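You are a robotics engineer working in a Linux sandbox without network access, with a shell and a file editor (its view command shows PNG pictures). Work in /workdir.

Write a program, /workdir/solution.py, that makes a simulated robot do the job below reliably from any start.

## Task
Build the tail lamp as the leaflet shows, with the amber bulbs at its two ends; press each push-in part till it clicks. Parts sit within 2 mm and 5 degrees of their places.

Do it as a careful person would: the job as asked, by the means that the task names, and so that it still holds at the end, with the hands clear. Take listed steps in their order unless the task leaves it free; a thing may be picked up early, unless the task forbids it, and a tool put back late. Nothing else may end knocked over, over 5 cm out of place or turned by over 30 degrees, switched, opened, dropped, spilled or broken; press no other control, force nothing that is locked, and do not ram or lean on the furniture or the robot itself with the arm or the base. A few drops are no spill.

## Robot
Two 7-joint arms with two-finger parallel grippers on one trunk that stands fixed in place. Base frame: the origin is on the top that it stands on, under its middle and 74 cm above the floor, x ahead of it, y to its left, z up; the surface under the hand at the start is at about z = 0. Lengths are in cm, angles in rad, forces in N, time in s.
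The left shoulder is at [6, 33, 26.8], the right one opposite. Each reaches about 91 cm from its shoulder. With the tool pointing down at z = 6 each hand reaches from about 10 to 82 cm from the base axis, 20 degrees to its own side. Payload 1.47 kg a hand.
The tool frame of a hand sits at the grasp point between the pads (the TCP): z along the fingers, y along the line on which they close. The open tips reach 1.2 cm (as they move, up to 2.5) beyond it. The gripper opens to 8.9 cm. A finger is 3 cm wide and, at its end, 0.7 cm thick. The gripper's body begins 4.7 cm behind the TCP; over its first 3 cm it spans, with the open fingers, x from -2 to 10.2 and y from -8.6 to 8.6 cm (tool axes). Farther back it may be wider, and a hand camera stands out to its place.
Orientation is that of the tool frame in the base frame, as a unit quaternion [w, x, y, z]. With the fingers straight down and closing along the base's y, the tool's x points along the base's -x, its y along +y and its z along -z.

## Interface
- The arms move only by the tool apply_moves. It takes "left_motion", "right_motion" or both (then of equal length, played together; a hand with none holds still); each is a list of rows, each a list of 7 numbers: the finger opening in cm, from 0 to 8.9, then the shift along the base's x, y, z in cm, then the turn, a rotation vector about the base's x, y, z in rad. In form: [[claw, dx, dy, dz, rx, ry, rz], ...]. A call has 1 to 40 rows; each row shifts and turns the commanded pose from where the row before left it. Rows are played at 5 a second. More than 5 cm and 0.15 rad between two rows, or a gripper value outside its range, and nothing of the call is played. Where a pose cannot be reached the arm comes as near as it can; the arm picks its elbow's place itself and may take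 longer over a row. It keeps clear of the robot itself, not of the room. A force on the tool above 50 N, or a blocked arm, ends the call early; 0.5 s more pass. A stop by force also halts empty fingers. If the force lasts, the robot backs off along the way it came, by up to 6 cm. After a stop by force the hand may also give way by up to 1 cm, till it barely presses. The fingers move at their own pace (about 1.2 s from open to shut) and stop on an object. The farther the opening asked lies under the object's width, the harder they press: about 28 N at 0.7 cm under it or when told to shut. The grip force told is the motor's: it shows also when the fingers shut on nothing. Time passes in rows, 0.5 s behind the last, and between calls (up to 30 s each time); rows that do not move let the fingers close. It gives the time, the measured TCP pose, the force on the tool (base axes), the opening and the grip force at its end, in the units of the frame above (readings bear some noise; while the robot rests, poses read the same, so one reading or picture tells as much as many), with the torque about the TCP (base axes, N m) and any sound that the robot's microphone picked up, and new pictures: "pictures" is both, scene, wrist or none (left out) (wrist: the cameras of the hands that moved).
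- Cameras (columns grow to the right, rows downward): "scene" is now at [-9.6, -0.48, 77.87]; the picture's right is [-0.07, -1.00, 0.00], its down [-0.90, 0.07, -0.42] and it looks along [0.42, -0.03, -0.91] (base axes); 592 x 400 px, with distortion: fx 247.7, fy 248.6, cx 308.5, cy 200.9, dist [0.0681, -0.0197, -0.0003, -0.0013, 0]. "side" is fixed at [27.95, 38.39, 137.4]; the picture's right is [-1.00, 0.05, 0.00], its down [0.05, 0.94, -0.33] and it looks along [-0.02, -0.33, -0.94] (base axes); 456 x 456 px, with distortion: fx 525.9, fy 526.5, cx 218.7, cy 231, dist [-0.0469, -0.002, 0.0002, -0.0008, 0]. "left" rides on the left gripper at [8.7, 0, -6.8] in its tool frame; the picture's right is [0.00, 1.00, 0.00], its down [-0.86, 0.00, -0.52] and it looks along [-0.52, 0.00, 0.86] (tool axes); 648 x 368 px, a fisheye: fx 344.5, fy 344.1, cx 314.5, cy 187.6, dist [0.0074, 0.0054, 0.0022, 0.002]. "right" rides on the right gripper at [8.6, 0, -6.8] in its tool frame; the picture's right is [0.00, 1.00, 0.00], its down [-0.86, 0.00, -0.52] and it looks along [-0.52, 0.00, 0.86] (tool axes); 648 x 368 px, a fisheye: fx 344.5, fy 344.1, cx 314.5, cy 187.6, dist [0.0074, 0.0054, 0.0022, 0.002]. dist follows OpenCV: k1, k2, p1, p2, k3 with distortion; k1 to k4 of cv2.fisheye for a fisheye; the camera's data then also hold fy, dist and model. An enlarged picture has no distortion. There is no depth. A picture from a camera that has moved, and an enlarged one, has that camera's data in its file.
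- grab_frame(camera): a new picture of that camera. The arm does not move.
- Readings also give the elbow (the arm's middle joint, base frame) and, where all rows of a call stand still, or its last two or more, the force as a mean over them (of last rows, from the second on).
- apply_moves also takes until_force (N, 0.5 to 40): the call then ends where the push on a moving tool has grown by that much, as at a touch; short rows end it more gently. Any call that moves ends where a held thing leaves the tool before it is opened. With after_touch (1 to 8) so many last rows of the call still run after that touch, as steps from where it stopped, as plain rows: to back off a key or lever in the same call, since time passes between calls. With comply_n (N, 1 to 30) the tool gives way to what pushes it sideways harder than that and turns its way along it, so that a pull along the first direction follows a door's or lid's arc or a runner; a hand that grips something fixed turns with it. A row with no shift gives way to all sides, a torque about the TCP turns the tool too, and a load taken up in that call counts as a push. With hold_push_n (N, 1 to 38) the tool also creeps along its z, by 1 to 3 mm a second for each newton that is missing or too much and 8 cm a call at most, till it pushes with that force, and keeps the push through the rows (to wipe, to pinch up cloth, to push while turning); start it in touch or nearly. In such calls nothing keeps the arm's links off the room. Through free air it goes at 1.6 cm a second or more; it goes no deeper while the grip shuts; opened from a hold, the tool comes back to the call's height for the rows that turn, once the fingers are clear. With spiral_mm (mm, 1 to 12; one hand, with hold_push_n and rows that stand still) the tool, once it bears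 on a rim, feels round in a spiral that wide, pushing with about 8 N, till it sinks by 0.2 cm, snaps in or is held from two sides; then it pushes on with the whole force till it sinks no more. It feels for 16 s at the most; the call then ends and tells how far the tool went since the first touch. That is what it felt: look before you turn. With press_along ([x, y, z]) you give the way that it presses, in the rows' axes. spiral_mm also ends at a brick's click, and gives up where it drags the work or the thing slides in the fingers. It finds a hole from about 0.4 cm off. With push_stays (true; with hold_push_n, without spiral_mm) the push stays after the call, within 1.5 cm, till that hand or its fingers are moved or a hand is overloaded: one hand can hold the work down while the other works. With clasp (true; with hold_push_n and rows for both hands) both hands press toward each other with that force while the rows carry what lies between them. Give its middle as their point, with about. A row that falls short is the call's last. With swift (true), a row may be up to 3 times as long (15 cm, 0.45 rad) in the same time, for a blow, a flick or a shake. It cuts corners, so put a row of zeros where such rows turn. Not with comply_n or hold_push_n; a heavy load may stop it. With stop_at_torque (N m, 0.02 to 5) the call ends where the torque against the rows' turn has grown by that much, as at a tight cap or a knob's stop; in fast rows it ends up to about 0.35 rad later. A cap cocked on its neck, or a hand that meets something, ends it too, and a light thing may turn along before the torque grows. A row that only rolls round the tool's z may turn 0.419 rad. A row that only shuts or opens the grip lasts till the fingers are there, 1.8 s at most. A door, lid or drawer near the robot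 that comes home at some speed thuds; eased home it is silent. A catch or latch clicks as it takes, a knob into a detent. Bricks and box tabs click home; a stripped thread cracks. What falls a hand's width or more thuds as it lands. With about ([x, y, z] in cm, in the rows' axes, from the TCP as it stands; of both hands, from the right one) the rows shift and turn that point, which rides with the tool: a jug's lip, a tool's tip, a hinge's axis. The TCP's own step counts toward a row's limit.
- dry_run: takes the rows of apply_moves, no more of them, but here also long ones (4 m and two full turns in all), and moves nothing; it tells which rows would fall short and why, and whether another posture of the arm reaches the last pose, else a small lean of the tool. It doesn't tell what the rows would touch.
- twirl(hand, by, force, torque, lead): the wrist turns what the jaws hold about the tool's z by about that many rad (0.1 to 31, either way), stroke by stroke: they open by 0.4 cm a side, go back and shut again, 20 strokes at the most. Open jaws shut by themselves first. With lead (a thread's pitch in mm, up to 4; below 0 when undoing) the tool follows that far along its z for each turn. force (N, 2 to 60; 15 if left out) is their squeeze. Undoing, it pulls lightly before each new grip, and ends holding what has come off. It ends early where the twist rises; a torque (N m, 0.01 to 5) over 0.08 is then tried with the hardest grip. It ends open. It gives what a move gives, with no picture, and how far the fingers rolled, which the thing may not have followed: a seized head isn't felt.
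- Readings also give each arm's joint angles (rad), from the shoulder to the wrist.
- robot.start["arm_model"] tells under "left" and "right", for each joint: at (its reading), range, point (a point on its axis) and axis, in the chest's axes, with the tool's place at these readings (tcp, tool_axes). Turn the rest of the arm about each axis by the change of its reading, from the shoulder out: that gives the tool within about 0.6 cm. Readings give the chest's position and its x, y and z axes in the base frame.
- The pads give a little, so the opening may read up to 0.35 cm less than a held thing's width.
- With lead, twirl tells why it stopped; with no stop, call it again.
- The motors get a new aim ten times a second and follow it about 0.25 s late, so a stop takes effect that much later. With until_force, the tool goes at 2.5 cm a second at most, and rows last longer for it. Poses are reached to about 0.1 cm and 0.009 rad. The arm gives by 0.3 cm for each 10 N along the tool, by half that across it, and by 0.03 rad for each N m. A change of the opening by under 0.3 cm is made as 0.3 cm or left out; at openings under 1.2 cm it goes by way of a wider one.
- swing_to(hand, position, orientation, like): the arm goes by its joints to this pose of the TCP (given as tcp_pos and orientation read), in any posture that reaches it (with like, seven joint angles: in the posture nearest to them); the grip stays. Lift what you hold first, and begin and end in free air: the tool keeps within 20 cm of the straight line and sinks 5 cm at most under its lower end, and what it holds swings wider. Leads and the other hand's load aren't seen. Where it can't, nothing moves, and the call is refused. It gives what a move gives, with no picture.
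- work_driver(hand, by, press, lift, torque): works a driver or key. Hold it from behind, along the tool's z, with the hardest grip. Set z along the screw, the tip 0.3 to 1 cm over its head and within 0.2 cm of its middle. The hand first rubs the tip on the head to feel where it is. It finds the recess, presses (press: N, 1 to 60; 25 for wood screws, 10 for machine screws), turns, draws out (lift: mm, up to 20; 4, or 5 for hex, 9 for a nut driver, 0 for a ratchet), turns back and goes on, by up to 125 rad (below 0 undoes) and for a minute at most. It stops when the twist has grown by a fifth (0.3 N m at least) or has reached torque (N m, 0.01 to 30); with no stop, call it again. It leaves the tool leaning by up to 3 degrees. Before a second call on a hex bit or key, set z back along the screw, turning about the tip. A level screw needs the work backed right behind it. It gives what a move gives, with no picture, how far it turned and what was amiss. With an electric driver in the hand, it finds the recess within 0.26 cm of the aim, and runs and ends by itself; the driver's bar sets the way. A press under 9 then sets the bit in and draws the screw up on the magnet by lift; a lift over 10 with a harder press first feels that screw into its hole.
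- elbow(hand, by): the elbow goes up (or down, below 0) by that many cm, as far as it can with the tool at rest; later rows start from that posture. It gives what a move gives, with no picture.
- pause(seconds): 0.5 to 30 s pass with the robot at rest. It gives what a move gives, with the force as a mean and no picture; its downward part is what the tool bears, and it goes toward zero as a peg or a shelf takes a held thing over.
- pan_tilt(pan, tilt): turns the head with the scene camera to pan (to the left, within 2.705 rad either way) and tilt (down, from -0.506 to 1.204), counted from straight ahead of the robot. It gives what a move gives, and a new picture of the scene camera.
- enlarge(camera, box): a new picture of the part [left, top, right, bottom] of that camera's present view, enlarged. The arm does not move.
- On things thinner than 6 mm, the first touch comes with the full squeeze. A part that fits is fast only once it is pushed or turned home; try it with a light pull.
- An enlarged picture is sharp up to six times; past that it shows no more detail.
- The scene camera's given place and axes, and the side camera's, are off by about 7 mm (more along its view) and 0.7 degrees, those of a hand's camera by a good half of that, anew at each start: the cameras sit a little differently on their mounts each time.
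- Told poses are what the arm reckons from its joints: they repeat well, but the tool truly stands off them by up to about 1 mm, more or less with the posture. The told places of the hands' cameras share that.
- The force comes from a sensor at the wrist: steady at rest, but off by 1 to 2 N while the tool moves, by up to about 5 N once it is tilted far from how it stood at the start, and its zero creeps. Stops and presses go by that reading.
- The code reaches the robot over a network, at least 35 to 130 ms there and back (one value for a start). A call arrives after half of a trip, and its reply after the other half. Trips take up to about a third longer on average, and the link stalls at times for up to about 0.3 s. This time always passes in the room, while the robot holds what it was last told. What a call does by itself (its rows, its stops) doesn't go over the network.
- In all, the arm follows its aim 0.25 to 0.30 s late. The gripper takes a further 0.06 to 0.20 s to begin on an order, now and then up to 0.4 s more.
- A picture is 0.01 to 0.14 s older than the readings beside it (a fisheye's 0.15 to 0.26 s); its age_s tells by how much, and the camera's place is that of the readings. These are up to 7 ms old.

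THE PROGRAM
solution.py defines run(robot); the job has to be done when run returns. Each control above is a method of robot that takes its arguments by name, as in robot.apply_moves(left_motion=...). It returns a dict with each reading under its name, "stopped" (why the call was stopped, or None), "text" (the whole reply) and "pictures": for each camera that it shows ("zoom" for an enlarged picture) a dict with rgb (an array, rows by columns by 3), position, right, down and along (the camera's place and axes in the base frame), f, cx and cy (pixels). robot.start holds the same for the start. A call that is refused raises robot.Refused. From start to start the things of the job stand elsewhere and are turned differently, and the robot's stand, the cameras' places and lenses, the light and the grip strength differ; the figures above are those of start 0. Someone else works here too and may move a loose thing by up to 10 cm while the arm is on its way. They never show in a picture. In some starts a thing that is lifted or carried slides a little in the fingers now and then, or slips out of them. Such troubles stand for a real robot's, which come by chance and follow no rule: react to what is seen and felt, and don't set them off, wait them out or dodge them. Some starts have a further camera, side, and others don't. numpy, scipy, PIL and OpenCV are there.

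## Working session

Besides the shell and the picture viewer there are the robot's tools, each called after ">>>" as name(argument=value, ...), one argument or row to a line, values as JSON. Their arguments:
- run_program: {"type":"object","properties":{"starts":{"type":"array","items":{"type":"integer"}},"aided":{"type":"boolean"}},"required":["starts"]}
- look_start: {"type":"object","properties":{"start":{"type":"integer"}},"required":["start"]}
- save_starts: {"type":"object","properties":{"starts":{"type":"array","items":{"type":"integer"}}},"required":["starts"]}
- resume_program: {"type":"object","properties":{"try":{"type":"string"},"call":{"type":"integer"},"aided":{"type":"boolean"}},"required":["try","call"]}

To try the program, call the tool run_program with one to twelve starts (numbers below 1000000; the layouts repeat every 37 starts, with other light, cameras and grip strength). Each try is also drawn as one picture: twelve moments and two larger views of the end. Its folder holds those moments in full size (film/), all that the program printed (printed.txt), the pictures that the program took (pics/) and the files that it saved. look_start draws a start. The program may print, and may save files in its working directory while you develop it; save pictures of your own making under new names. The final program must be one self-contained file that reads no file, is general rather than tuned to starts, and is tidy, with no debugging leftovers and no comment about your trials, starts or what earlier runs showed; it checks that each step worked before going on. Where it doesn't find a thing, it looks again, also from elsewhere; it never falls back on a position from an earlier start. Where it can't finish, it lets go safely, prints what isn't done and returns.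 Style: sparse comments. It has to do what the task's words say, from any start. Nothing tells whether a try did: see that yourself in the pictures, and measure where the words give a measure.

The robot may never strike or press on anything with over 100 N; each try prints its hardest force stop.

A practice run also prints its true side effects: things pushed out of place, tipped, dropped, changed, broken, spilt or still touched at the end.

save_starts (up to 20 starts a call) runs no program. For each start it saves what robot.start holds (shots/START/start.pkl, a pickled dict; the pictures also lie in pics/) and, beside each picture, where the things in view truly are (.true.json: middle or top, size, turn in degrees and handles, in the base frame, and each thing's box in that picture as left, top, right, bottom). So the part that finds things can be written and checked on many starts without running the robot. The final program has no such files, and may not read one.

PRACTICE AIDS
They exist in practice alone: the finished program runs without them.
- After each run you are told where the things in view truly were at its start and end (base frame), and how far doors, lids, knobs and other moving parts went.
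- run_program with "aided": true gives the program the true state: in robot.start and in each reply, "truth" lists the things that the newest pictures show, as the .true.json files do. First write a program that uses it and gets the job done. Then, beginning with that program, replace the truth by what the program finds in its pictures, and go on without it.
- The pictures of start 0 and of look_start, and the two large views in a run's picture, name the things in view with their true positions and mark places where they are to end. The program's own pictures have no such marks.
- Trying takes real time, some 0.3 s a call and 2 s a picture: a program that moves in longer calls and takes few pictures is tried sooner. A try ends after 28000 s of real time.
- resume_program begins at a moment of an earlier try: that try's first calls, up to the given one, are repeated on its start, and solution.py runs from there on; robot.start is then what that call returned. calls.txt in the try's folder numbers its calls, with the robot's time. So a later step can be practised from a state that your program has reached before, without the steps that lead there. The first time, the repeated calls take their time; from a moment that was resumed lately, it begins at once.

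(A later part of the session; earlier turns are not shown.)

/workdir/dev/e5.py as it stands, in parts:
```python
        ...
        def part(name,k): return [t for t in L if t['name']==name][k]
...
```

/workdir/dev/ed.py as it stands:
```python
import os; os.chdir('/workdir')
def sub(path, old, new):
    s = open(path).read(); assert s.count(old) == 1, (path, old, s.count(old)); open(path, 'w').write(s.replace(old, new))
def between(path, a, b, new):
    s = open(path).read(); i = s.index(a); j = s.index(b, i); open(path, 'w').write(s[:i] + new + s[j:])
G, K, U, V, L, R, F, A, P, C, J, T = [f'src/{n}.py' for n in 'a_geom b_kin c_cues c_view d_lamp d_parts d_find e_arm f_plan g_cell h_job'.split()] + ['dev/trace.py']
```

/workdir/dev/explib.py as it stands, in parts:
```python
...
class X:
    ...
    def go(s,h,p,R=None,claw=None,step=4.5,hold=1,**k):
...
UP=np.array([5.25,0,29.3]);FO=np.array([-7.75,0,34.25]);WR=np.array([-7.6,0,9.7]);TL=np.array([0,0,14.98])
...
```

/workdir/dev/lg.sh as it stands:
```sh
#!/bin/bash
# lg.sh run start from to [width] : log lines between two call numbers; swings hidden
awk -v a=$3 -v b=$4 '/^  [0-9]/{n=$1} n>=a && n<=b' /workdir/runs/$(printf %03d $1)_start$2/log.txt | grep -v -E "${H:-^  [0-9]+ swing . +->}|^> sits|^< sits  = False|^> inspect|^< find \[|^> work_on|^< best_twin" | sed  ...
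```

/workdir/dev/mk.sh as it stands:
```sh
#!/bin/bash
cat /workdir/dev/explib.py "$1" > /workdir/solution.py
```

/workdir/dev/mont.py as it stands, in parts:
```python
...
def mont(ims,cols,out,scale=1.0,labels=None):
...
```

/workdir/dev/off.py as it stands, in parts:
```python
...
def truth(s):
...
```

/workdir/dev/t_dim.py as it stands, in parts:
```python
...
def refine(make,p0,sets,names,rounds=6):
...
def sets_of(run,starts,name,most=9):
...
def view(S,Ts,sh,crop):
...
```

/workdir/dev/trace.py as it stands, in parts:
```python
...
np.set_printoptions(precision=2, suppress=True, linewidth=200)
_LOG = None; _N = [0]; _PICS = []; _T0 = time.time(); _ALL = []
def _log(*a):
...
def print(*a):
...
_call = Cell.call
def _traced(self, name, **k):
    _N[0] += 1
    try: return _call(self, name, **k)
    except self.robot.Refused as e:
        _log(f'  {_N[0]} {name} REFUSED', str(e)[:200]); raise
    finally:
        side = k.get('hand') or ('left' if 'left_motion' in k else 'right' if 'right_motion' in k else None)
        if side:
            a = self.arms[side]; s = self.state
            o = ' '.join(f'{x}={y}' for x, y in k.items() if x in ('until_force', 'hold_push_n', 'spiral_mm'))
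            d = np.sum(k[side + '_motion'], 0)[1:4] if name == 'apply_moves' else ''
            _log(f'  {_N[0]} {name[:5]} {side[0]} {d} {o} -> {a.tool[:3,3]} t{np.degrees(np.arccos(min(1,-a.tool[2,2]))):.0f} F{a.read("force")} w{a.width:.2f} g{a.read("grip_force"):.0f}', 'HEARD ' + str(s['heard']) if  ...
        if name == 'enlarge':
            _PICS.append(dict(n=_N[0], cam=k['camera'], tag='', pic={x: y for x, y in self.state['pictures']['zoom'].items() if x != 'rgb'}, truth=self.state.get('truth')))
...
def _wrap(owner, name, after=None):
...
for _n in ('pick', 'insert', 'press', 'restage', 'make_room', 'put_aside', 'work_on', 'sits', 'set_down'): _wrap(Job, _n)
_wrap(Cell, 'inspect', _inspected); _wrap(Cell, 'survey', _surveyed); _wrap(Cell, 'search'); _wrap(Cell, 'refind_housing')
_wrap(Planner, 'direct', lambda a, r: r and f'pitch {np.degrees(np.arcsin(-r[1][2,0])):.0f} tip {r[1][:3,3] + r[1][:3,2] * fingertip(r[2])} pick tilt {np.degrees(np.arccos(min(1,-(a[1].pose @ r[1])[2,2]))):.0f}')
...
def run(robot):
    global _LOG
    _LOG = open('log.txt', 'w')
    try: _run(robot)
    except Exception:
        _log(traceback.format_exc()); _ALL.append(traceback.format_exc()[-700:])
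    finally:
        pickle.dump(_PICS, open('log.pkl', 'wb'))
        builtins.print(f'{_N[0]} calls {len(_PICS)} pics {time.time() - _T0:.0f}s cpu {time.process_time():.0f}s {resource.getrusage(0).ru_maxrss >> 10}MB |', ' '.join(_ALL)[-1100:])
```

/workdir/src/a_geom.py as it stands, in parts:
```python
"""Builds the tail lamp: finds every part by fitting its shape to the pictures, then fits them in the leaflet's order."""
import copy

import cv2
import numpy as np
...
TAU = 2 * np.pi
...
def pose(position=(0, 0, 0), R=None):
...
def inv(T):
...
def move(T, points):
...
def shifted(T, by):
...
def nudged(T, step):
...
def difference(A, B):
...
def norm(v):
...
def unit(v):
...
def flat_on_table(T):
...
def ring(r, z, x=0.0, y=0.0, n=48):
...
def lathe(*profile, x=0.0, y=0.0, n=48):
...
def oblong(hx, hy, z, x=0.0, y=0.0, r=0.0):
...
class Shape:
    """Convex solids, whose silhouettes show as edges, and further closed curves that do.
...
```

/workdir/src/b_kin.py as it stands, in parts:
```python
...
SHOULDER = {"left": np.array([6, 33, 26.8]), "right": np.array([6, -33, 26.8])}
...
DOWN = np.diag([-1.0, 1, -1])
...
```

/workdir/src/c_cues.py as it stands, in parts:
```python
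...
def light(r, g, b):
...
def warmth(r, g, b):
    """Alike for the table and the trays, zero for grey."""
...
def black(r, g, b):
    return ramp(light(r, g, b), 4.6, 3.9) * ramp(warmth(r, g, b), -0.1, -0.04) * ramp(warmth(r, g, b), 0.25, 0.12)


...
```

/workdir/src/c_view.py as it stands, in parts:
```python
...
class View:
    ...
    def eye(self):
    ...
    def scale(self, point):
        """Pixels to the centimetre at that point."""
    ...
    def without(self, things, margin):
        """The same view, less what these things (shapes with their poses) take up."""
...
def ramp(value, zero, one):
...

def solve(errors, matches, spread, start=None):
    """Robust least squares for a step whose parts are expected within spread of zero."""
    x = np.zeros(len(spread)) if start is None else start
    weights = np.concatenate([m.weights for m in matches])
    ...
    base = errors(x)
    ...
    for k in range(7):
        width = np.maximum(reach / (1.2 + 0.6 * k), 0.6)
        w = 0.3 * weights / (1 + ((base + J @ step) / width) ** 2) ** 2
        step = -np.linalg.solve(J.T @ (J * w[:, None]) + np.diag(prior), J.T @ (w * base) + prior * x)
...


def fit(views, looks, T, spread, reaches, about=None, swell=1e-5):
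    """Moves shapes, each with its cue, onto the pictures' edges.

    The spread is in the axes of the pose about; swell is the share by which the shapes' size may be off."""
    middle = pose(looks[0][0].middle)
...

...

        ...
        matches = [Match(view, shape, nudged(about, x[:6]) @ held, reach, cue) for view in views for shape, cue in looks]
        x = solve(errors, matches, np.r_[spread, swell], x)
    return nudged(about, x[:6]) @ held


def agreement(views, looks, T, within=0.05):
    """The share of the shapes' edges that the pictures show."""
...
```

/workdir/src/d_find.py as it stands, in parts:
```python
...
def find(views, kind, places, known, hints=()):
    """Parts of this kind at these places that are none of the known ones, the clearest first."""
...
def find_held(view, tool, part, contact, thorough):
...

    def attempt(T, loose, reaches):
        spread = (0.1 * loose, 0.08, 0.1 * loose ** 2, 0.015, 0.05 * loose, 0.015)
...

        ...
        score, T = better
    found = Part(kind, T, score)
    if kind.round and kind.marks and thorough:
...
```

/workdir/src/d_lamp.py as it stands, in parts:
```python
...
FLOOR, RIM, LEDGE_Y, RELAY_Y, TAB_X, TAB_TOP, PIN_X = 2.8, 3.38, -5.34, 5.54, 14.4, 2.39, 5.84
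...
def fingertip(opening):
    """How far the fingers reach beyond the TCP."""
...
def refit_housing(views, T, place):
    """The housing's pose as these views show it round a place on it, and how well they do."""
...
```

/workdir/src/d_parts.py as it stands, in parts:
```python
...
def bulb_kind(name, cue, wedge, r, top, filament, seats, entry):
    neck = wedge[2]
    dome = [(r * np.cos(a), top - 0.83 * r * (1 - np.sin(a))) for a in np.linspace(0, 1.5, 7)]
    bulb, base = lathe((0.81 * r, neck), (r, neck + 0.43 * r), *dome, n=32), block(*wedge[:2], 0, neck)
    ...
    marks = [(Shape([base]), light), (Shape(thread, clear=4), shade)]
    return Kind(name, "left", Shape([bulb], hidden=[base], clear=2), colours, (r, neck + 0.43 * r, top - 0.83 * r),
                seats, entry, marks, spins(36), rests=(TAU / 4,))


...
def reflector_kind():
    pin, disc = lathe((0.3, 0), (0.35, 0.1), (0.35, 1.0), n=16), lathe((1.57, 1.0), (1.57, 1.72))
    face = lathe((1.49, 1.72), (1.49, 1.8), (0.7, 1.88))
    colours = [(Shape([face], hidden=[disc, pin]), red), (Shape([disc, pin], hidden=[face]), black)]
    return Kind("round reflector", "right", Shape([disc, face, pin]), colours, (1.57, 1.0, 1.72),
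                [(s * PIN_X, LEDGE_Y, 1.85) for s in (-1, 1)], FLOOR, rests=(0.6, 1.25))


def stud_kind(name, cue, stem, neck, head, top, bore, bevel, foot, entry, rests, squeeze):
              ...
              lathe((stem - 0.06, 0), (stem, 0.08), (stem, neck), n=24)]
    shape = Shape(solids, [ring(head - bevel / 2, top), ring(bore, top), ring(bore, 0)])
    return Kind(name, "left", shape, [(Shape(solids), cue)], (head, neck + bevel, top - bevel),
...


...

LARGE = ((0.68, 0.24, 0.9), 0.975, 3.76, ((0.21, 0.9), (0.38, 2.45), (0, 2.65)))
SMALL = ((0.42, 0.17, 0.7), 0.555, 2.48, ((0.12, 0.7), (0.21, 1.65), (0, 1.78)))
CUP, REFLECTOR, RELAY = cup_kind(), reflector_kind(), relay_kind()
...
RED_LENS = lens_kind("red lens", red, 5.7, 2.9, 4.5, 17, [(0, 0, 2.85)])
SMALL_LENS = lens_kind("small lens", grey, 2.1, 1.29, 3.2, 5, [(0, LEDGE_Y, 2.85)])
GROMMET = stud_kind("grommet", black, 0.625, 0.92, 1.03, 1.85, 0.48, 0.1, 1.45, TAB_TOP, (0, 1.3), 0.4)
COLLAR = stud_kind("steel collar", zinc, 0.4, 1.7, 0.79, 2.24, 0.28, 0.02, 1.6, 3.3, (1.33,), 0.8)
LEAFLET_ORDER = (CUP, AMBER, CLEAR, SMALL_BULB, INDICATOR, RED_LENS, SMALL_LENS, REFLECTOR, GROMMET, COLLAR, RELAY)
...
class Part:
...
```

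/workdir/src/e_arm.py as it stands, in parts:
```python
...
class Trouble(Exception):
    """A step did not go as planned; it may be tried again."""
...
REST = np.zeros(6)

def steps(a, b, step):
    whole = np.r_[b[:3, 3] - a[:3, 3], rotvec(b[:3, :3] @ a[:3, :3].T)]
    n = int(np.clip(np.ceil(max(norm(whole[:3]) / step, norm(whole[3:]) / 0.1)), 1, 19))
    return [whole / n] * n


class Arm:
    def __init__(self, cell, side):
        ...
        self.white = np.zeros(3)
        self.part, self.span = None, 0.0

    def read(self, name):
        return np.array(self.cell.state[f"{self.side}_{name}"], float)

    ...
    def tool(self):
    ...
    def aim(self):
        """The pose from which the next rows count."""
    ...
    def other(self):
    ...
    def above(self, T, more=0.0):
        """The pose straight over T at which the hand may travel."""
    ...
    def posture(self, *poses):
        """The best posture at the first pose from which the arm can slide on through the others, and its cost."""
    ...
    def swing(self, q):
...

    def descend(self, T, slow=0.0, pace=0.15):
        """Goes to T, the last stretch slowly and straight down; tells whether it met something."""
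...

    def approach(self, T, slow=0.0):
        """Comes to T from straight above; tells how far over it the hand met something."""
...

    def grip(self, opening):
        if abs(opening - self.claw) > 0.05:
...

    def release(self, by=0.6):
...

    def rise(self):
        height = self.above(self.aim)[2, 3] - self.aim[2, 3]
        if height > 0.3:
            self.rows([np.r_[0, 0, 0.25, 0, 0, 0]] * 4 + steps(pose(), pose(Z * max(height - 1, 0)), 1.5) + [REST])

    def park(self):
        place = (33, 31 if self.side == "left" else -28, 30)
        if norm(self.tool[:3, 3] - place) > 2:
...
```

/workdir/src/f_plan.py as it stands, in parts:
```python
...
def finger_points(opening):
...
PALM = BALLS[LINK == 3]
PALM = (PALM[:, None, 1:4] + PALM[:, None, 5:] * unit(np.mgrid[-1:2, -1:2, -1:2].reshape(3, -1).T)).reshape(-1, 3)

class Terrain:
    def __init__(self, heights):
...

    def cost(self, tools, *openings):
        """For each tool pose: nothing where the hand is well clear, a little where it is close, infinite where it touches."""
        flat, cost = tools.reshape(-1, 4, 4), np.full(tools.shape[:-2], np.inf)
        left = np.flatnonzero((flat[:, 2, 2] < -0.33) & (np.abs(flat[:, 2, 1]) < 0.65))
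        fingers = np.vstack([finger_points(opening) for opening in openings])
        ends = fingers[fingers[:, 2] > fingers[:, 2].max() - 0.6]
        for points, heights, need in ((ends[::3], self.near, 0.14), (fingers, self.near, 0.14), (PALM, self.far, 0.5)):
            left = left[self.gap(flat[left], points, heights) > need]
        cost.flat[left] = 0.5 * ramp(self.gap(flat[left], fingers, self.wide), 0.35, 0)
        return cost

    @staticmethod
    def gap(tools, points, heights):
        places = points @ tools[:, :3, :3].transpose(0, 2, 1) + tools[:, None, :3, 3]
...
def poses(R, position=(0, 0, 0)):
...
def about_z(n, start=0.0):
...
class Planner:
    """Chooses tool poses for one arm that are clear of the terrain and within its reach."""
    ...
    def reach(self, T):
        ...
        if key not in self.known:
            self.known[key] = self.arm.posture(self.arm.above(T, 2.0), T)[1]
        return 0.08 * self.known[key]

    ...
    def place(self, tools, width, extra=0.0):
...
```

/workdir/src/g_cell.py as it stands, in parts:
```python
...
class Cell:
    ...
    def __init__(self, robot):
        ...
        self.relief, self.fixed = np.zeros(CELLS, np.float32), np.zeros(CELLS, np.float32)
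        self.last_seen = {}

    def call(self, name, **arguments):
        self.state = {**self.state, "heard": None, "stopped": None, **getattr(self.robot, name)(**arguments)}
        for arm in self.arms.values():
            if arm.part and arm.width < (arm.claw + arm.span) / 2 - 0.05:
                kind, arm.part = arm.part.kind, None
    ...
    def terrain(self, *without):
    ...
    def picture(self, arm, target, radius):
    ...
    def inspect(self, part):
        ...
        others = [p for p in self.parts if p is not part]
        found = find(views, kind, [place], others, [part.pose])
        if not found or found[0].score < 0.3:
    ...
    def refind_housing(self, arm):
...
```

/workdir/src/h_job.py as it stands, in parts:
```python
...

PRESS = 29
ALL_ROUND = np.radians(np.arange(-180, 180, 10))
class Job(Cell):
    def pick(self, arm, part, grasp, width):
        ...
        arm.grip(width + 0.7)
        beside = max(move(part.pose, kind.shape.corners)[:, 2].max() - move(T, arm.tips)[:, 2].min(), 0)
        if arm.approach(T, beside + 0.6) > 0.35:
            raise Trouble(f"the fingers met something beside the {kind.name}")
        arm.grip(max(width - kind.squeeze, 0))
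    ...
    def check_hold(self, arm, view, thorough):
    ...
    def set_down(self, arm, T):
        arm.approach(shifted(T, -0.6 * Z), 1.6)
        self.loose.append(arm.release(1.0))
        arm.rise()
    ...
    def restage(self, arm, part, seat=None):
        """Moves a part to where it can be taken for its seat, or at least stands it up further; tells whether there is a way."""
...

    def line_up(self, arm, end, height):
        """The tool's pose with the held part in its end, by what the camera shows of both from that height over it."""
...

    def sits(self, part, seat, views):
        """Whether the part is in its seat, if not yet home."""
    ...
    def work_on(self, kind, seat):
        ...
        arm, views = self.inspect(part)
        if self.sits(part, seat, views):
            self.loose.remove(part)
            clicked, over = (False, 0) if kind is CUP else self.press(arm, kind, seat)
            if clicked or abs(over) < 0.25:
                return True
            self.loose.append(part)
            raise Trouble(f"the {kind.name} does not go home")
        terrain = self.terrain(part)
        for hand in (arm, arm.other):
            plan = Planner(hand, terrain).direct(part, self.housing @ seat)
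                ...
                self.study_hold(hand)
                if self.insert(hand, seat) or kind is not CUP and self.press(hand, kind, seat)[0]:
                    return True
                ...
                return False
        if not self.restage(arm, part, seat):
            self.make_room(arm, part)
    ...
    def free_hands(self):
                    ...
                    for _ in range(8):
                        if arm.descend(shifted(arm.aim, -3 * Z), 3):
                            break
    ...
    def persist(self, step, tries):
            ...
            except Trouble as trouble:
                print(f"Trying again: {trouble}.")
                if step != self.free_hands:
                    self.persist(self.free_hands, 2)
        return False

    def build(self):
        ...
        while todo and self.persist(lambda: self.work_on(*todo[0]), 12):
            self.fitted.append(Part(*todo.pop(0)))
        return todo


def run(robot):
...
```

View /workdir/pics/m.png

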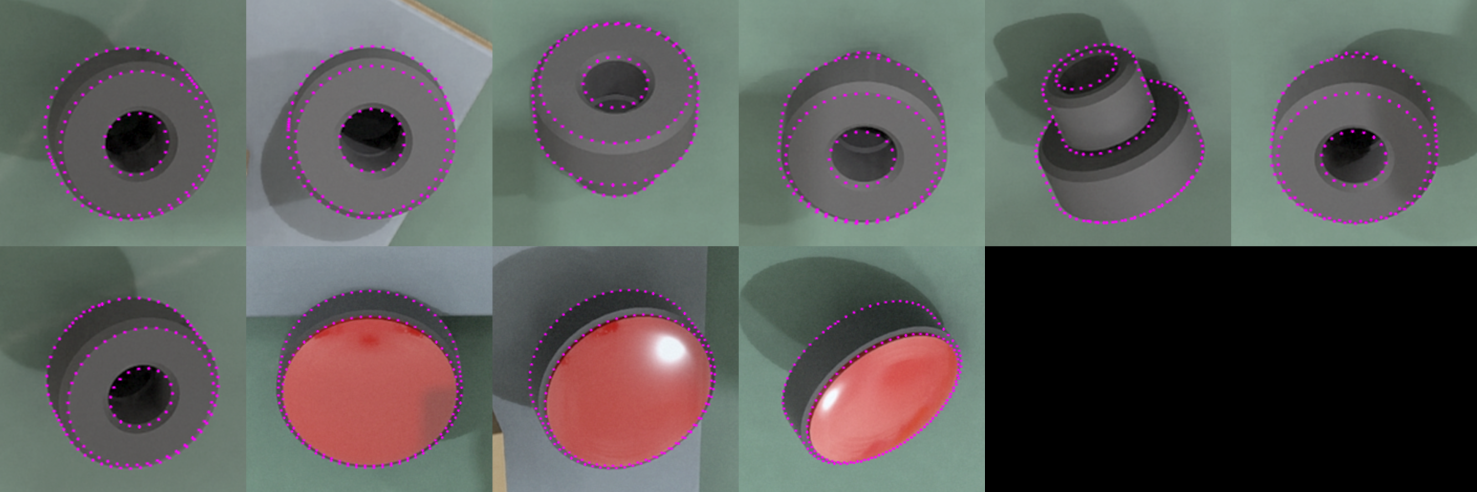

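```bash
cd /workdir && cat > dev/t_dim2.py <<'EOF'
exec(open('/workdir/dev/t_dim.py').read())
ALL=[12,9,4,10,16];ims=[]
def ln(hx,hy,top,r): return Shape([np.vstack([oblong(hx-i,hy-i,z,r=r+.02-i) for i,z in((.1,0),(0,.2),(0,top-r),(.3*r,top-.3*r),(r,top))])])
for name,p0,crop in(('indicator lens',(2.9,2.9,4.5,.3),4.6),('small lens',(2.1,1.29,3.2,.3),3.2),('red lens',(5.7,2.9,4.5,.3),7)):
    S=sets_of(17,ALL,name,6);p,Ts=refine(ln,p0,S,name,5);ims+=view(S,Ts,ln(*p),crop)[:2]
def bl(r,neck,top,dm):
    dome=[(r*np.cos(a),top-dm*(1-np.sin(a))) for a in np.linspace(0,1.5,7)]
    return Shape([lathe((.81*r,neck),(r,neck+.43*r),*dome,n=32)],clear=1)
for name,p0,crop in(('amber bulb',(.975,.9,3.76,.81),2.4),('clear bulb',(.975,.9,3.76,.81),2.4),('small bulb',(.555,.7,2.48,.46),1.7)):
    S=sets_of(17,ALL,name,8);p,Ts=refine(bl,p0,S,name,5);ims+=view(S,Ts,bl(*p),crop)[:2]
def cp(r,h,r0,z0): return Shape([lathe((r0,0),(r,z0),(r,h),n=48)],[ring(r,h)],clear=1)
S=sets_of(17,ALL,'reflector cup',8);p,Ts=refine(cp,(2.41,1.8,1.5,.9),S,'cup',5)
def cl(stem,neck,head,top,bore): return Shape([lathe((head,neck),(head,top),n=48),lathe((stem-.06,0),(stem,.08),(stem,neck),n=32)],[ring(head,top),ring(bore,top)])
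S=sets_of(17,ALL,'steel collar',8);p,Ts=refine(cl,(.4,1.7,.79,2.24,.28),S,'collar',5)
mont(ims,4,'/workdir/pics/m.png',.55,['']*len(ims))
EOF
python3 dev/t_dim2.py
```

```text
indicator lens [2.915 2.92  4.736 0.485] [0.66 0.69 0.68 0.79 0.66 0.78] z [ 0.75  0.7   0.76 -0.12  0.8  -0.17] t [1, 1, 1, 0, 0, 1]
small lens [2.113 1.323 3.377 0.459] [0.82 0.74 0.82 0.79 0.75 0.68] z [-0.07 -0.09 -0.11  0.88 -0.16 -0.2 ] t [18, 19, 23, 0, 1, 88]
red lens [5.717 2.912 4.763 0.472] [0.71 0.68 0.73 0.82 0.83] z [ 0.68 -0.16 -0.16  0.71 -0.1 ] t [1, 16, 19, 1, 8]
amber bulb [0.956 0.887 3.818 0.929] [0.68 0.74 0.84 0.82 0.78 0.64 0.81 0.74] z [ 1.93  1.74  1.73  1.77  1.75  0.06 -0.    1.98] t [1, 1, 1, 0, 1, 90, 91, 3]
clear bulb [0.993 0.88  3.818 0.969] [0.64 0.66 0.58 0.69 0.6  0.63 0.8  0.86] z [ 1.78 -0.06  0.84 -0.06 -0.05  0.84  1.82  1.76] t [1, 91, 4, 89, 90, 1, 0, 1]
small bulb [0.57  0.702 2.529 0.614] [0.62 0.95 0.85 0.89 0.7  0.64 0.63 0.78] z [1.78 0.72 1.81 0.02 0.04 0.03 0.04 0.02] t [0, 1, 1, 91, 89, 91, 90, 91]
cup [2.424 1.806 1.511 0.895] [0.66 0.66 0.63 0.67 0.69 0.66 0.66 0.68] z [0.86 2.81 0.89 2.78 0.89 2.81 0.9  2.81] t [2, 1, 1, 2, 1, 1, 1, 1]
collar [0.4   1.701 0.808 2.21  0.284] [0.83 0.85 0.85 0.86 0.84 0.9  0.9  0.79] z [-0.02 -0.05  0.01  0.    0.01  0.   -0.03 -0.01] t [43, 0, 0, 1, 0, 76, 76, 76]
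```

View /workdir/pics/m.png

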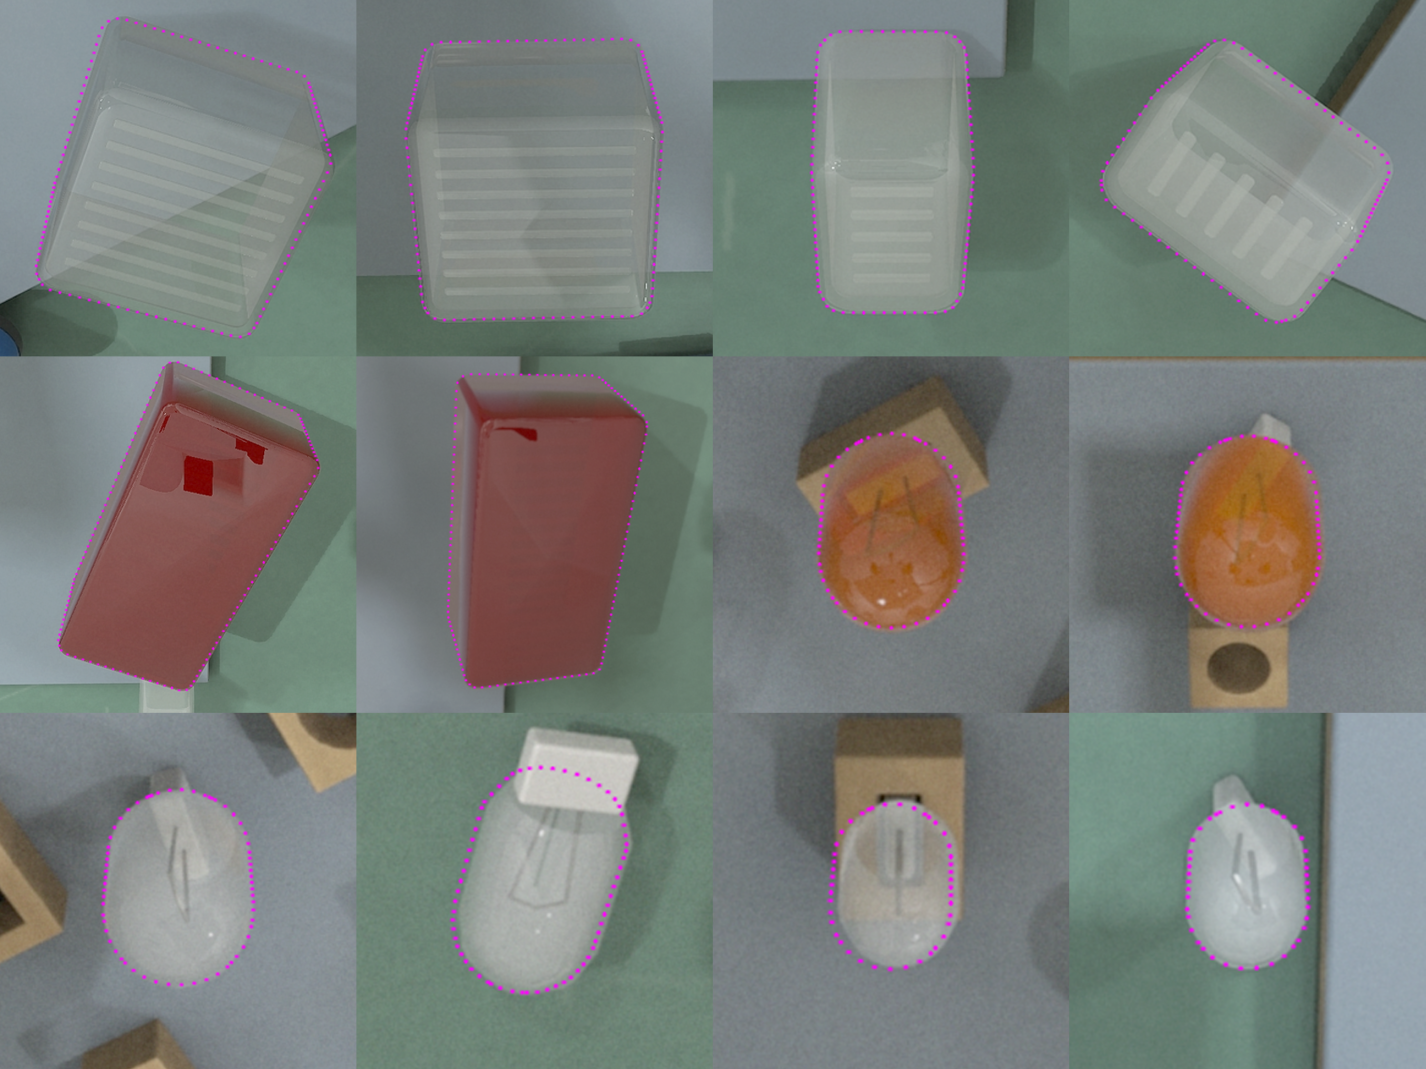

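```bash
cd /workdir && cat > dev/t_dim3.py <<'EOF'
exec(open('/workdir/dev/t_dim.py').read())
print({t['name']:t['size'] for t in truth(12)})
ALL=[12,9,4,10,16];ims=[]
def ln(hx,hy,top,r,rv,b): return Shape([np.vstack([oblong(hx-i,hy-i,z,r=max(rv-i,.03)) for i,z in((b,0),(0,.2),(0,top-r),(.076*r,top-.617*r),(.293*r,top-.293*r),(.617*r,top-.076*r),(r,top))])])
for name,p0,crop in(('indicator lens',(2.9,2.9,4.6,.35,.35,.05),4.6),('small lens',(2.1,1.3,3.2,.35,.35,.05),3.2),('red lens',(5.7,2.9,4.6,.35,.35,.05),7)):
    S=sets_of(17,ALL,name,6);p,Ts=refine(ln,p0,S,name,7)
EOF
python3 dev/t_dim3.py; grep -n "def oblong" -A8 src/a_geom.py; grep -n "^class Shape" -A48 src/a_geom.py
```

```text
{'tail lamp housing': [32.0, 15.6, 3.8], 'reflector cup': [4.8, 4.8, 1.8], 'steel collar': [1.6, 1.6, 2.2], 'amber bulb': [2.0, 2.0, 3.7], 'clear bulb': [2.0, 2.0, 3.7], 'small plate bulb': [1.1, 1.1, 2.4], 'red lens': [11.4, 5.8, 4.5], 'indicator lens': [5.8, 5.8, 4.5], 'small plate lens': [4.2, 2.6, 3.2]}
indicator lens [2.911 2.915 4.505 0.38  0.518 0.001] [0.73 0.7  0.74 0.8  0.7  0.79] z [ 0.81  0.86  0.92  0.04  0.95 -0.  ] t [1, 1, 1, 1, 0, 1]
small lens [2.119 1.322 3.248 0.401 0.523 0.005] [0.82 0.74 0.79 0.9  0.81 0.74] z [ 0.01 -0.02 -0.07  0.96  0.01 -0.01] t [18, 19, 23, 0, 1, 91]
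red lens [5.713 2.897 4.621 0.28  0.502 0.051] [0.73 0.64 0.7  0.9  0.87] z [ 0.77 -0.11 -0.13  0.78 -0.06] t [0, 15, 19, 0, 8]
85:def oblong(hx, hy, z, x=0.0, y=0.0, r=0.0):
86-    a = np.linspace(0, TAU / 4, 6 if r else 1)
87-    corners = [np.c_[sx * (hx - r) + r * np.cos(a + k * TAU / 4), sy * (hy - r) + r * np.sin(a + k * TAU / 4)]
88-               for k, (sx, sy) in enumerate(((1, 1), (-1, 1), (-1, -1), (1, -1)))]
89-    flat = np.vstack(corners) + (x, y)
90-    return np.c_[flat, np.full(len(flat), z)]
91-
92-
93-def block(hx, hy, z0, z1, x=0.0, y=0.0, r=0.0):
146:class Shape:
147-    """Convex solids, whose silhouettes show as edges, and further closed curves that do.
148-
149-    Hidden solids only cover what lies behind them; the first `clear` solids cover nothing."""
150-
151-    def __init__(self, solids, curves=(), hidden=(), clear=0):
152-        self.solids = [Solid(s) for s in solids] + [Solid(s, False) for s in hidden]
153-        self.opaque = self.solids[clear:]
154-        self.curves = list(curves)
155-        self.corners = np.vstack([s.corners for s in self.solids])
156-        self.middle = (self.corners.min(0) + self.corners.max(0)) / 2
157-        self.radius = norm(self.corners - self.middle).max()
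158-
159-    def edges(self, eye, step, outline=False):
160-        """Points on the edges seen from eye, and their directions; with outline, only those against the background."""
161-        lines = [along(s.silhouette(eye), step) for s in self.solids if s.drawn]
162-        lines += [] if outline else [along(c, step) for c in self.curves]
163-        points, ways = (np.vstack(x) for x in zip(*lines))
164-        seen = np.ones(len(points), bool)
165-        for s in self.opaque:
166-            seen &= ~s.hides(eye, 2 * points - eye if outline and s.drawn else points)
167-        return points[seen], ways[seen]
```

```bash
cd /workdir
python3 - <<'EOF'
exec(open('/workdir/dev/ed.py').read())
# shapes
between(R, "    r = 0.3\n    box", "    bars =", '''    r = 0.4
    box = np.vstack([oblong(hx, hy, 0, r=0.5)] + [oblong(hx - inset, hy - inset, top - r + r * np.sin(a), r=0.5 - inset)
                                                  for a in np.linspace(0, TAU / 4, 4) for inset in [r - r * np.cos(a)]])
''')
sub(R, "top - 0.83 * r * (1 - np.sin(a))", "top - r * (1 - np.sin(a))")
sub(R, "(r, neck + 0.43 * r, top - 0.83 * r)", "(r, neck + 0.43 * r, top - 0.87 * r)")
sub(R, "0.975, 3.76,", "0.98, 3.8,"); sub(R, "0.555, 2.48,", "0.56, 2.5,")
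sub(R, "2.1, 1.29, 3.2", "2.1, 1.3, 3.2")
sub(R, "lathe((1.57, 1.0), (1.57, 1.72))", "lathe((1.59, 1.0), (1.59, 1.77))")
sub(R, "lathe((1.49, 1.72), (1.49, 1.8), (0.7, 1.88))", "lathe((1.5, 1.77), (1.5, 1.81), (0.7, 1.94))")
sub(R, "(1.57, 1.0, 1.72),", "(1.59, 1.0, 1.77),"); sub(R, "LEDGE_Y, 1.85)", "LEDGE_Y, 1.8)"); sub(R, "rests=(0.6, 1.25))", "rests=(0.65, 1.25))")
sub(R, "black, 0.625, 0.92, 1.03, 1.85, 0.48, 0.1, 1.45, TAB_TOP, (0, 1.3), 0.4)", "black, 0.66, 0.93, 1.1, 1.85, 0.43, 0.13, 1.45, TAB_TOP, (0, 1.17), 0.45)")
sub(R, "0.4, 1.7, 0.79, 2.24, 0.28, 0.02, 1.6, 3.3, (1.33,), 0.8)", "0.4, 1.7, 0.8, 2.21, 0.28, 0.02, 1.6, 3.3, (0, 1.33), 0.8)")
sub(R, "[ring(head - bevel / 2, top), ring(bore, top), ring(bore, 0)]", "[ring(head - bevel, top), ring(bore, top - bevel / 2), ring(bore, 0)]")
sub(U, "ramp(light(r, g, b), 4.6, 3.9) * ramp(warmth(r, g, b), -0.1, -0.04)", "ramp(light(r, g, b), 4.85, 4.15) * ramp(warmth(r, g, b), -0.09, -0.03)")
# fits with limited trust in the edges
sub(V, 'def solve(errors, matches, spread, start=None):', 'def solve(errors, matches, spread, start=None, gain=0.3):')
sub(V, "w = 0.3 * weights /", "w = gain * weights /")
sub(V, "about=None, swell=1e-5):", "about=None, swell=1e-5, doubt=0.0):")
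sub(V, '''    The spread is in the axes of the pose about; swell is the share by which the shapes' size may be off."""''', '''    The spread is in the axes of the pose about. swell is the share by which the shapes' size may be off,
    doubt the distance by which whole stretches of their edges may."""''')
sub(V, '''        x = solve(errors, matches, np.r_[spread, swell], x)
''', '''        shown = sum(m.weights.sum() for m in matches)
        x = solve(errors, matches, np.r_[spread, swell], x, 1 / (3.3 + shown / 12 * (doubt * views[0].scale(T[:3, 3])) ** 2))
''')
between(F, "    def attempt(T, loose, reaches):", "    found = Part(kind, T, score)", '''    def attempt(T, spread, reaches):
        if len(reaches) > 3:
            T = fit([view], kind.colours, T, spread, reaches, about, 0.02, 0.03)
        T = fit([view], kind.looks, T, spread, reaches[-3:], about, 0.02, 0.03)
        return agreement([view], kind.looks, T, 0.06), T

    still, slid = (0.06, 0.05, 0.08, 0.01, 0.05 if kind.round else 0.02, 0.01), (0.1, 0.05, 0.5, 0.01, 0.15, 0.01)
    score, T = attempt(tool @ part.pose, still, (0.2, 0.1, 0.07))
    others = [attempt(tool @ part.pose, slid, (0.6, 0.35, 0.2, 0.1, 0.07))]
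    if max(score, others[0][0]) < 0.7 * part.score:
        others += [attempt(nudged(about, np.array([0, 0, z, 0, pitch, 0])) @ inv(about) @ tool @ part.pose, slid, (0.4, 0.25, 0.12, 0.07))
                   for z in (0, 0.6) for pitch in (0, -0.35, 0.35, -0.8, 0.8)]
    better = max(others, key=lambda s: s[0])
    if better[0] > score + 0.15:
        score, T = better
    elif not thorough:
        score, T = max(score, 0.8 * part.score), tool @ part.pose
''')
# arm
sub(A, "        self.part, self.span = None, 0.0\n", "        self.part, self.span = None, 0.0\n        self.bent = np.zeros(3)\n        self.goal, self.shunned = None, []\n")
between(A, "    def descend(self", "    def grip(self", '''    def hover(self, T, way=Z, slow=0.0):
        """Goes to the height for travel over the way to T."""
        self.goal = T
        self.rise()
        self.swing(self.posture(self.above(shifted(T, way * slow)), T)[0])

    def descend(self, T, slow, way=Z, pace=0.15):
        """Comes down to T, over the last stretch slowly and against that way; tells how far short of T it met something."""
        start = shifted(T, way * slow)
        over = pose((*start[:2, 3], max(self.aim[2, 3], start[2, 3])), T[:3, :3])
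        rows = steps(self.aim, over, 0.5, 3) + steps(over, start, 0.5, 15) + [REST] + steps(start, T, pace, 20) + [REST]
        short = (self.tool - T)[:3, 3] @ way if self.rows(rows, until_force=3.5)["stopped"] else 0.0
        if short > slow + 0.3:
            raise Trouble("the hand met something on its way down")
        return short

    def push(self, force, **options):
        """Presses downward. The arm stays bent by the push till it rises."""
        stopped = self.rows([REST] * 7, hold_push_n=force, press_along=[0, 0, -1], **options)["stopped"]
        inward = unit((SHOULDER[self.side] - self.tool[:3, 3]) * (1, 1, 0))
        self.bent = np.zeros(3) if stopped else -0.048 * force * Z + 0.024 * max(force - 5, 0) * inward * ("comply_n" in options)

''')
between(A, "    def rise(self", "    def park(self", '''    def rise(self):
        height = self.above(self.aim)[2, 3] - self.aim[2, 3]
        if height > 0.3:
            first, self.bent = np.r_[0.25 * Z - self.bent, 0, 0, 0], np.zeros(3)
            self.rows([first] + steps(pose(), pose(Z * max(height - 0.25, 0.75)), 0.25, 40, 3) + [REST])

''')
sub(A, '''            self.rows([first] + steps(pose(), pose(Z * max(height - 0.25, 0.75)), 0.25, 40, 3) + [REST])
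''', '''            self.rows([first] + steps(pose(), pose(0.75 * Z), 0.25, 3) + steps(pose(), pose(Z * max(height - 1, 0)), 1.5, 30) + [REST])
''')
sub(A, "def steps(a, b, step):", "def steps(a, b, step, most):"); sub(A, "norm(whole[3:]) / 0.1)), 1, 19))", "norm(whole[3:]) / 0.1)), 1, most))")
# plan
between(P, "    def cost(self, tools, *openings):", "    @staticmethod", '''    def cost(self, tools, *openings):
        """For each tool pose and the way to it: nothing where the hand is well clear, a little where it is close, infinite where it touches."""
        flat, cost = tools.reshape(-1, 4, 4), np.full(tools.shape[:-2], np.inf)
        left = np.flatnonzero((flat[:, 2, 2] < -0.33) & (np.abs(flat[:, 2, 1]) < 0.65))
        fingers = np.vstack([finger_points(opening) for opening in openings])
        ends = fingers[fingers[:, 2] > fingers[:, 2].max() - 0.6]
        for points, heights, need, back in ((ends[::3], self.near, 0.14, 0), (fingers, self.near, 0.14, 0), (PALM, self.far, 0.5, 0),
                                            (ends, self.near, 0.14, 1.2), (ends, self.near, 0.14, 2.6)):
            left = left[self.gap(poses(np.eye(3) + 0 * flat[left, :3, :3], back * way_out(flat[left])) @ flat[left], points, heights) > need]
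        cost.flat[left] = 0.5 * ramp(self.gap(flat[left], fingers, self.wide), 0.35, 0) + 1.5 * flat[left, 2, 1] ** 2
        return cost

''')
sub(P, "            left = left[self.gap(poses(np.eye(3) + 0 * flat[left, :3, :3], back * way_out(flat[left])) @ flat[left], points, heights) > need]\n",
 "            backed = poses(flat[left, :3, :3], flat[left, :3, 3] + back * way_out(flat[left]))\n            left = left[self.gap(backed, points, heights) > need]\n")
sub(P, "class Terrain:", '''def way_out(tools):
    """The steepest way up along the pads."""
    return unit(Z - tools[..., :3, 1] * tools[..., 2, 1:2])


class Terrain:''')
sub(P, '''            self.known[key] = self.arm.posture(self.arm.above(T, 2.0), T)[1]
        return 0.08 * self.known[key]''', '''            errors = [difference(T, other) for other in self.arm.shunned]
            shunned = sum(np.exp(-(norm(e[:3]) / 2.5) ** 2 - (norm(e[3:]) / 0.5) ** 2) for e in errors)
            self.known[key] = 0.08 * self.arm.posture(self.arm.above(T, 2.0), T)[1] + 1.5 * shunned
        return self.known[key]''')
# cell
sub(C, "        self.last_seen = {}\n", "        self.last_seen, self.sounds = {}, []\n")
sub(C, '''        for arm in self.arms.values():
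            if arm.part and arm.width''', '''        self.sounds += re.findall("snap|click|pop", str(self.state["heard"]))
        for arm in self.arms.values():
            if arm.part and arm.width''')
sub(C, "found = find(views, kind, [place], others, [part.pose])", "found = find(views, kind, [place], [p for p in others if p.kind is kind or p in self.loose], [part.pose])")
sub(G, "import copy\n", "import copy\nimport re\n")
# job
sub(J, "PRESS = 29", "PRESS = 32")
between(J, "        beside = max(move(part.pose", "            raise Trouble(f\"the fingers met", '''        way = way_out(T)
        slow = max((move(part.pose, kind.shape.corners) @ way).max() - (move(T, arm.tips) @ way).min(), 0) + 0.6
        arm.hover(T, way, slow)
        if arm.descend(T, slow, way) > 0.35:
''')
sub(J, "        arm.approach(shifted(T, -0.6 * Z), 1.6)\n", "        arm.hover(T)\n        arm.descend(shifted(T, -0.6 * Z), 1.6)\n")
between(J, "    def line_up(self", "    def sits(self", '''    def line_up(self, arm, seat, twist):
        """Brings the held part over its seat, by what the camera shows of both; gives the tool's pose with the part home,
        and whether the fingers have room to go that far."""
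        kind = arm.part.kind
        ends = seat @ about_z(2 if kind.marks else 24, twist)
        for _ in range(4):
            planner = Planner(arm, self.terrain())
            for short in (0, 0.3, 0.55):
                tools = pose(Z * short * kind.depth) @ self.housing @ ends @ inv(arm.part.pose)
                k = planner.place(tools, arm.span)
                if k is not None:
                    break
            else:
                raise Trouble(f"the {kind.name} cannot be fitted as it is held")
            arm.hover(tools[k])
            self.call("pause", seconds=0.5)
            view = self.picture(arm, (move(self.housing, seat[:3, 3]) + move(arm.tool, arm.part.middle)) / 2, kind.shape.radius + 6)
            self.check_hold(arm, view, False)
            covered = [(kind.shape, arm.tool @ arm.part.pose)] + [p.thing for p in self.parts]
            seen, score = refit_housing([view.without(covered, 0.1)], self.housing, seat[:3, 3])
            if score < 0.25:
                self.refind_housing(arm)
                continue
            self.housing, T = flat_on_table(seen), seen @ ends[k] @ inv(arm.part.pose)
            error = difference(tools[k], shifted(T, Z * short * kind.depth))
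            if norm(error[:3]) < 0.4 and norm(error[3:]) < 0.06:
                return T, not short
        raise Trouble(f"the {kind.name} does not line up with its seat")

    def insert(self, arm, seat):
        """Sets the held part into its seat and lets go."""
        kind = arm.part.kind
        for twist in (0, 0.12, -0.12) if kind.round and kind.marks else (0, 0):
            T, roomy = self.line_up(arm, seat, twist)
            inside = T[2, 3] + 0.5 * kind.depth + 0.08
            arm.descend(shifted(T, -0.3 * Z), max(kind.depth, 0 if kind.round else 1.8) + 0.8, pace=0.1)
            if arm.tool[2, 3] > inside:
                arm.push(8, spiral_mm=3)
            if arm.tool[2, 3] < inside:
                firm = roomy and T[2, 2] < -0.97 and kind not in (CUP, GROMMET)
                arm.push(PRESS if firm else 5, comply_n=2)
                self.loose.append(Part(kind, self.housing @ seat))
                arm.release()
                return arm.rise()
        raise Trouble(f"the {kind.name} does not find its seat")

    def press(self, arm, kind, seat):
        """Presses a part with the shut fingers; tells whether it is home."""
        top, asides = move(self.housing @ seat, Z * kind.height), (0, 0.5, -0.5, 1, -1)
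        tools = np.concatenate([pose(top) @ about_z(24) @ pose(R=DOWN) @ pose((x, 0, -fingertip(0))) for x in asides])
        extra = np.repeat(np.square(asides), 24) + 0.1 * norm(tools[:, :3, 0] - arm.tool[:3, 0])
        arm.rise()
        arm.grip(0)
        k = Planner(arm, self.terrain()).place(pose(0.2 * Z) @ tools, 0, extra)
        if k is None:
            raise Trouble(f"the fingers find no way to press the {kind.name}")
        arm.hover(tools[k])
        if arm.descend(shifted(tools[k], -0.5 * Z), kind.depth + 1):
            arm.push(PRESS, comply_n=2)
        over = arm.tool[2, 3] - tools[k][2, 3]
        arm.rise()
        return abs(over) < 0.3

''')
between(J, "        if self.sits(part, seat, views):", "        terrain = self.terrain(part)\n        for hand", '''        if self.sits(part, seat, views):
            part.pose = self.housing @ seat
            if kind is not CUP and not self.press(arm, kind, seat):
                raise Trouble(f"the {kind.name} does not go home")
            return self.loose.remove(part)
''')
between(J, "                if self.insert(hand, seat) or", "        if not self.restage(arm, part, seat)", '''                heard = len(self.sounds)
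                self.insert(hand, seat)
                clicked = len(self.sounds) > heard and self.sounds[-1] != "pop"
                if kind is CUP or not clicked and not self.press(hand, kind, seat):
                    return False
                return self.loose.remove(self.loose[-1])
''')
sub(J, "if arm.descend(shifted(arm.aim, -3 * Z), 3):", "if arm.descend(shifted(arm.aim, -3 * Z), 3):")
sub(J, '''                print(f"Trying again: {trouble}.")
''', '''                print(f"Trying again: {trouble}.")
                for arm in self.arms.values():
                    arm.shunned, arm.goal = arm.shunned + [arm.goal] * (arm.goal is not None), None
''')
sub(J, '''            self.fitted.append(Part(*todo.pop(0)))
''', '''            self.fitted.append(Part(*todo.pop(0)))
            for arm in self.arms.values():
                arm.shunned, arm.goal = [], None
''')
# trace
sub(T, "        if side:\n", "        if name == 'swing_to': _SW.append((side, q0, k['like'], self.arms[side].joints, self.arms[side].other.joints))\n        if not side and self.state['heard']: _log(f'  {_N[0]} {name} HEARD', self.state['heard'])\n        if side:\n")
sub(T, "    try: return _call(self, name, **k)", "    q0 = self.arms[k['hand']].joints if 'hand' in k else None\n    try: return _call(self, name, **k)")
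sub(T, "_ALL = []", "_ALL = []; _SW = []")
sub(T, "        pickle.dump(_PICS, open('log.pkl', 'wb'))", "        pickle.dump(_PICS, open('log.pkl', 'wb')); pickle.dump(_SW, open('swings.pkl', 'wb'))")
sub(T, "' '.join(_ALL)[-1100:])", "' '.join(_ALL).replace('the ', '')[-600:])")
sub(T, "_wrap(Cell, 'inspect'", "_wrap(Job, 'line_up')\n_wrap(Cell, 'inspect'")
EOF
cat > dev/go_on.py <<'EOF'
_persist = Job.persist
def _go_on(self, step, tries):
    if tries < 12: return _persist(self, step, tries)
    if not _persist(self, step, 6): print('GAVE UP')
    return True
Job.persist = _go_on
EOF
grep -n "approach\|push_home" src/*.py; ./mk.sh dev dev/go_on.py; sed -n 1,25p dev/t_find.py | cut -c1-220
```

```text
1875 solution.py
exec(open('/workdir/dev/off.py').read())
NAMES={'small plate bulb':'small bulb','small plate lens':'small lens'}
sets=[int(a) for a in sys.argv[2].split(',')] if len(sys.argv)>2 else list(SETS)
out={}
for s in sets:
    L=load(SETS[s]);tr=truth(s);rm=room_of(s,L)
    for h in sys.argv[1]:
        vs=survey(s,h,L);known=[];H=M[s,h][1];t0=time.time();txt=[]
        for k in PLAINEST_FIRST:
            if k.side[0]!=h: continue
            n=len(k.seats)
            P=blobs(vs,k,(33,31 if h=='l' else -28),(25,26),n+16)
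            P=[p for p in P if rm.gap(p+Z,0)>.5 and rm.gap_to_robot(p,0,k.side)>0 and p[1]<rm.left and not any(s_.depth(move(inv(o.pose),p[None]))[0]>-.2 for o in known for s_ in o.kind.shape.solids)][:n+7]
            F=find(vs,k,P,known);known+=F[:n]
            T=[t for t in tr if NAMES.get(t['name'],t['name'])==k.name]
            w=''
            for i,f in enumerate(F[:n+1]):
                if i<n and not k.round: best_twin(vs,f)
                w+=(' | ' if i==n else ' ')+f'{f.raw[0]*100:.0f}/{f.raw[1]*100:.0f}'
                if T and i<n:
                    t=min(T,key=lambda t:norm(f.middle-t['centre']));d=norm(f.middle-t['centre']);e=np.degrees(tilt(f.pose))-t['tilt']
                    if d>.35 or abs(e)>12: w+=f'[!d{d:.1f} t{e:+.0f}/{t["tilt"]}]'
                elif i<n: w+=f'(t{np.degrees(tilt(f.pose)):.0f})'
            if len(F)<n: w+=' MISSING'
            txt.append(k.name.split()[0][:5]+k.name.split()[-1][0]+w)
```

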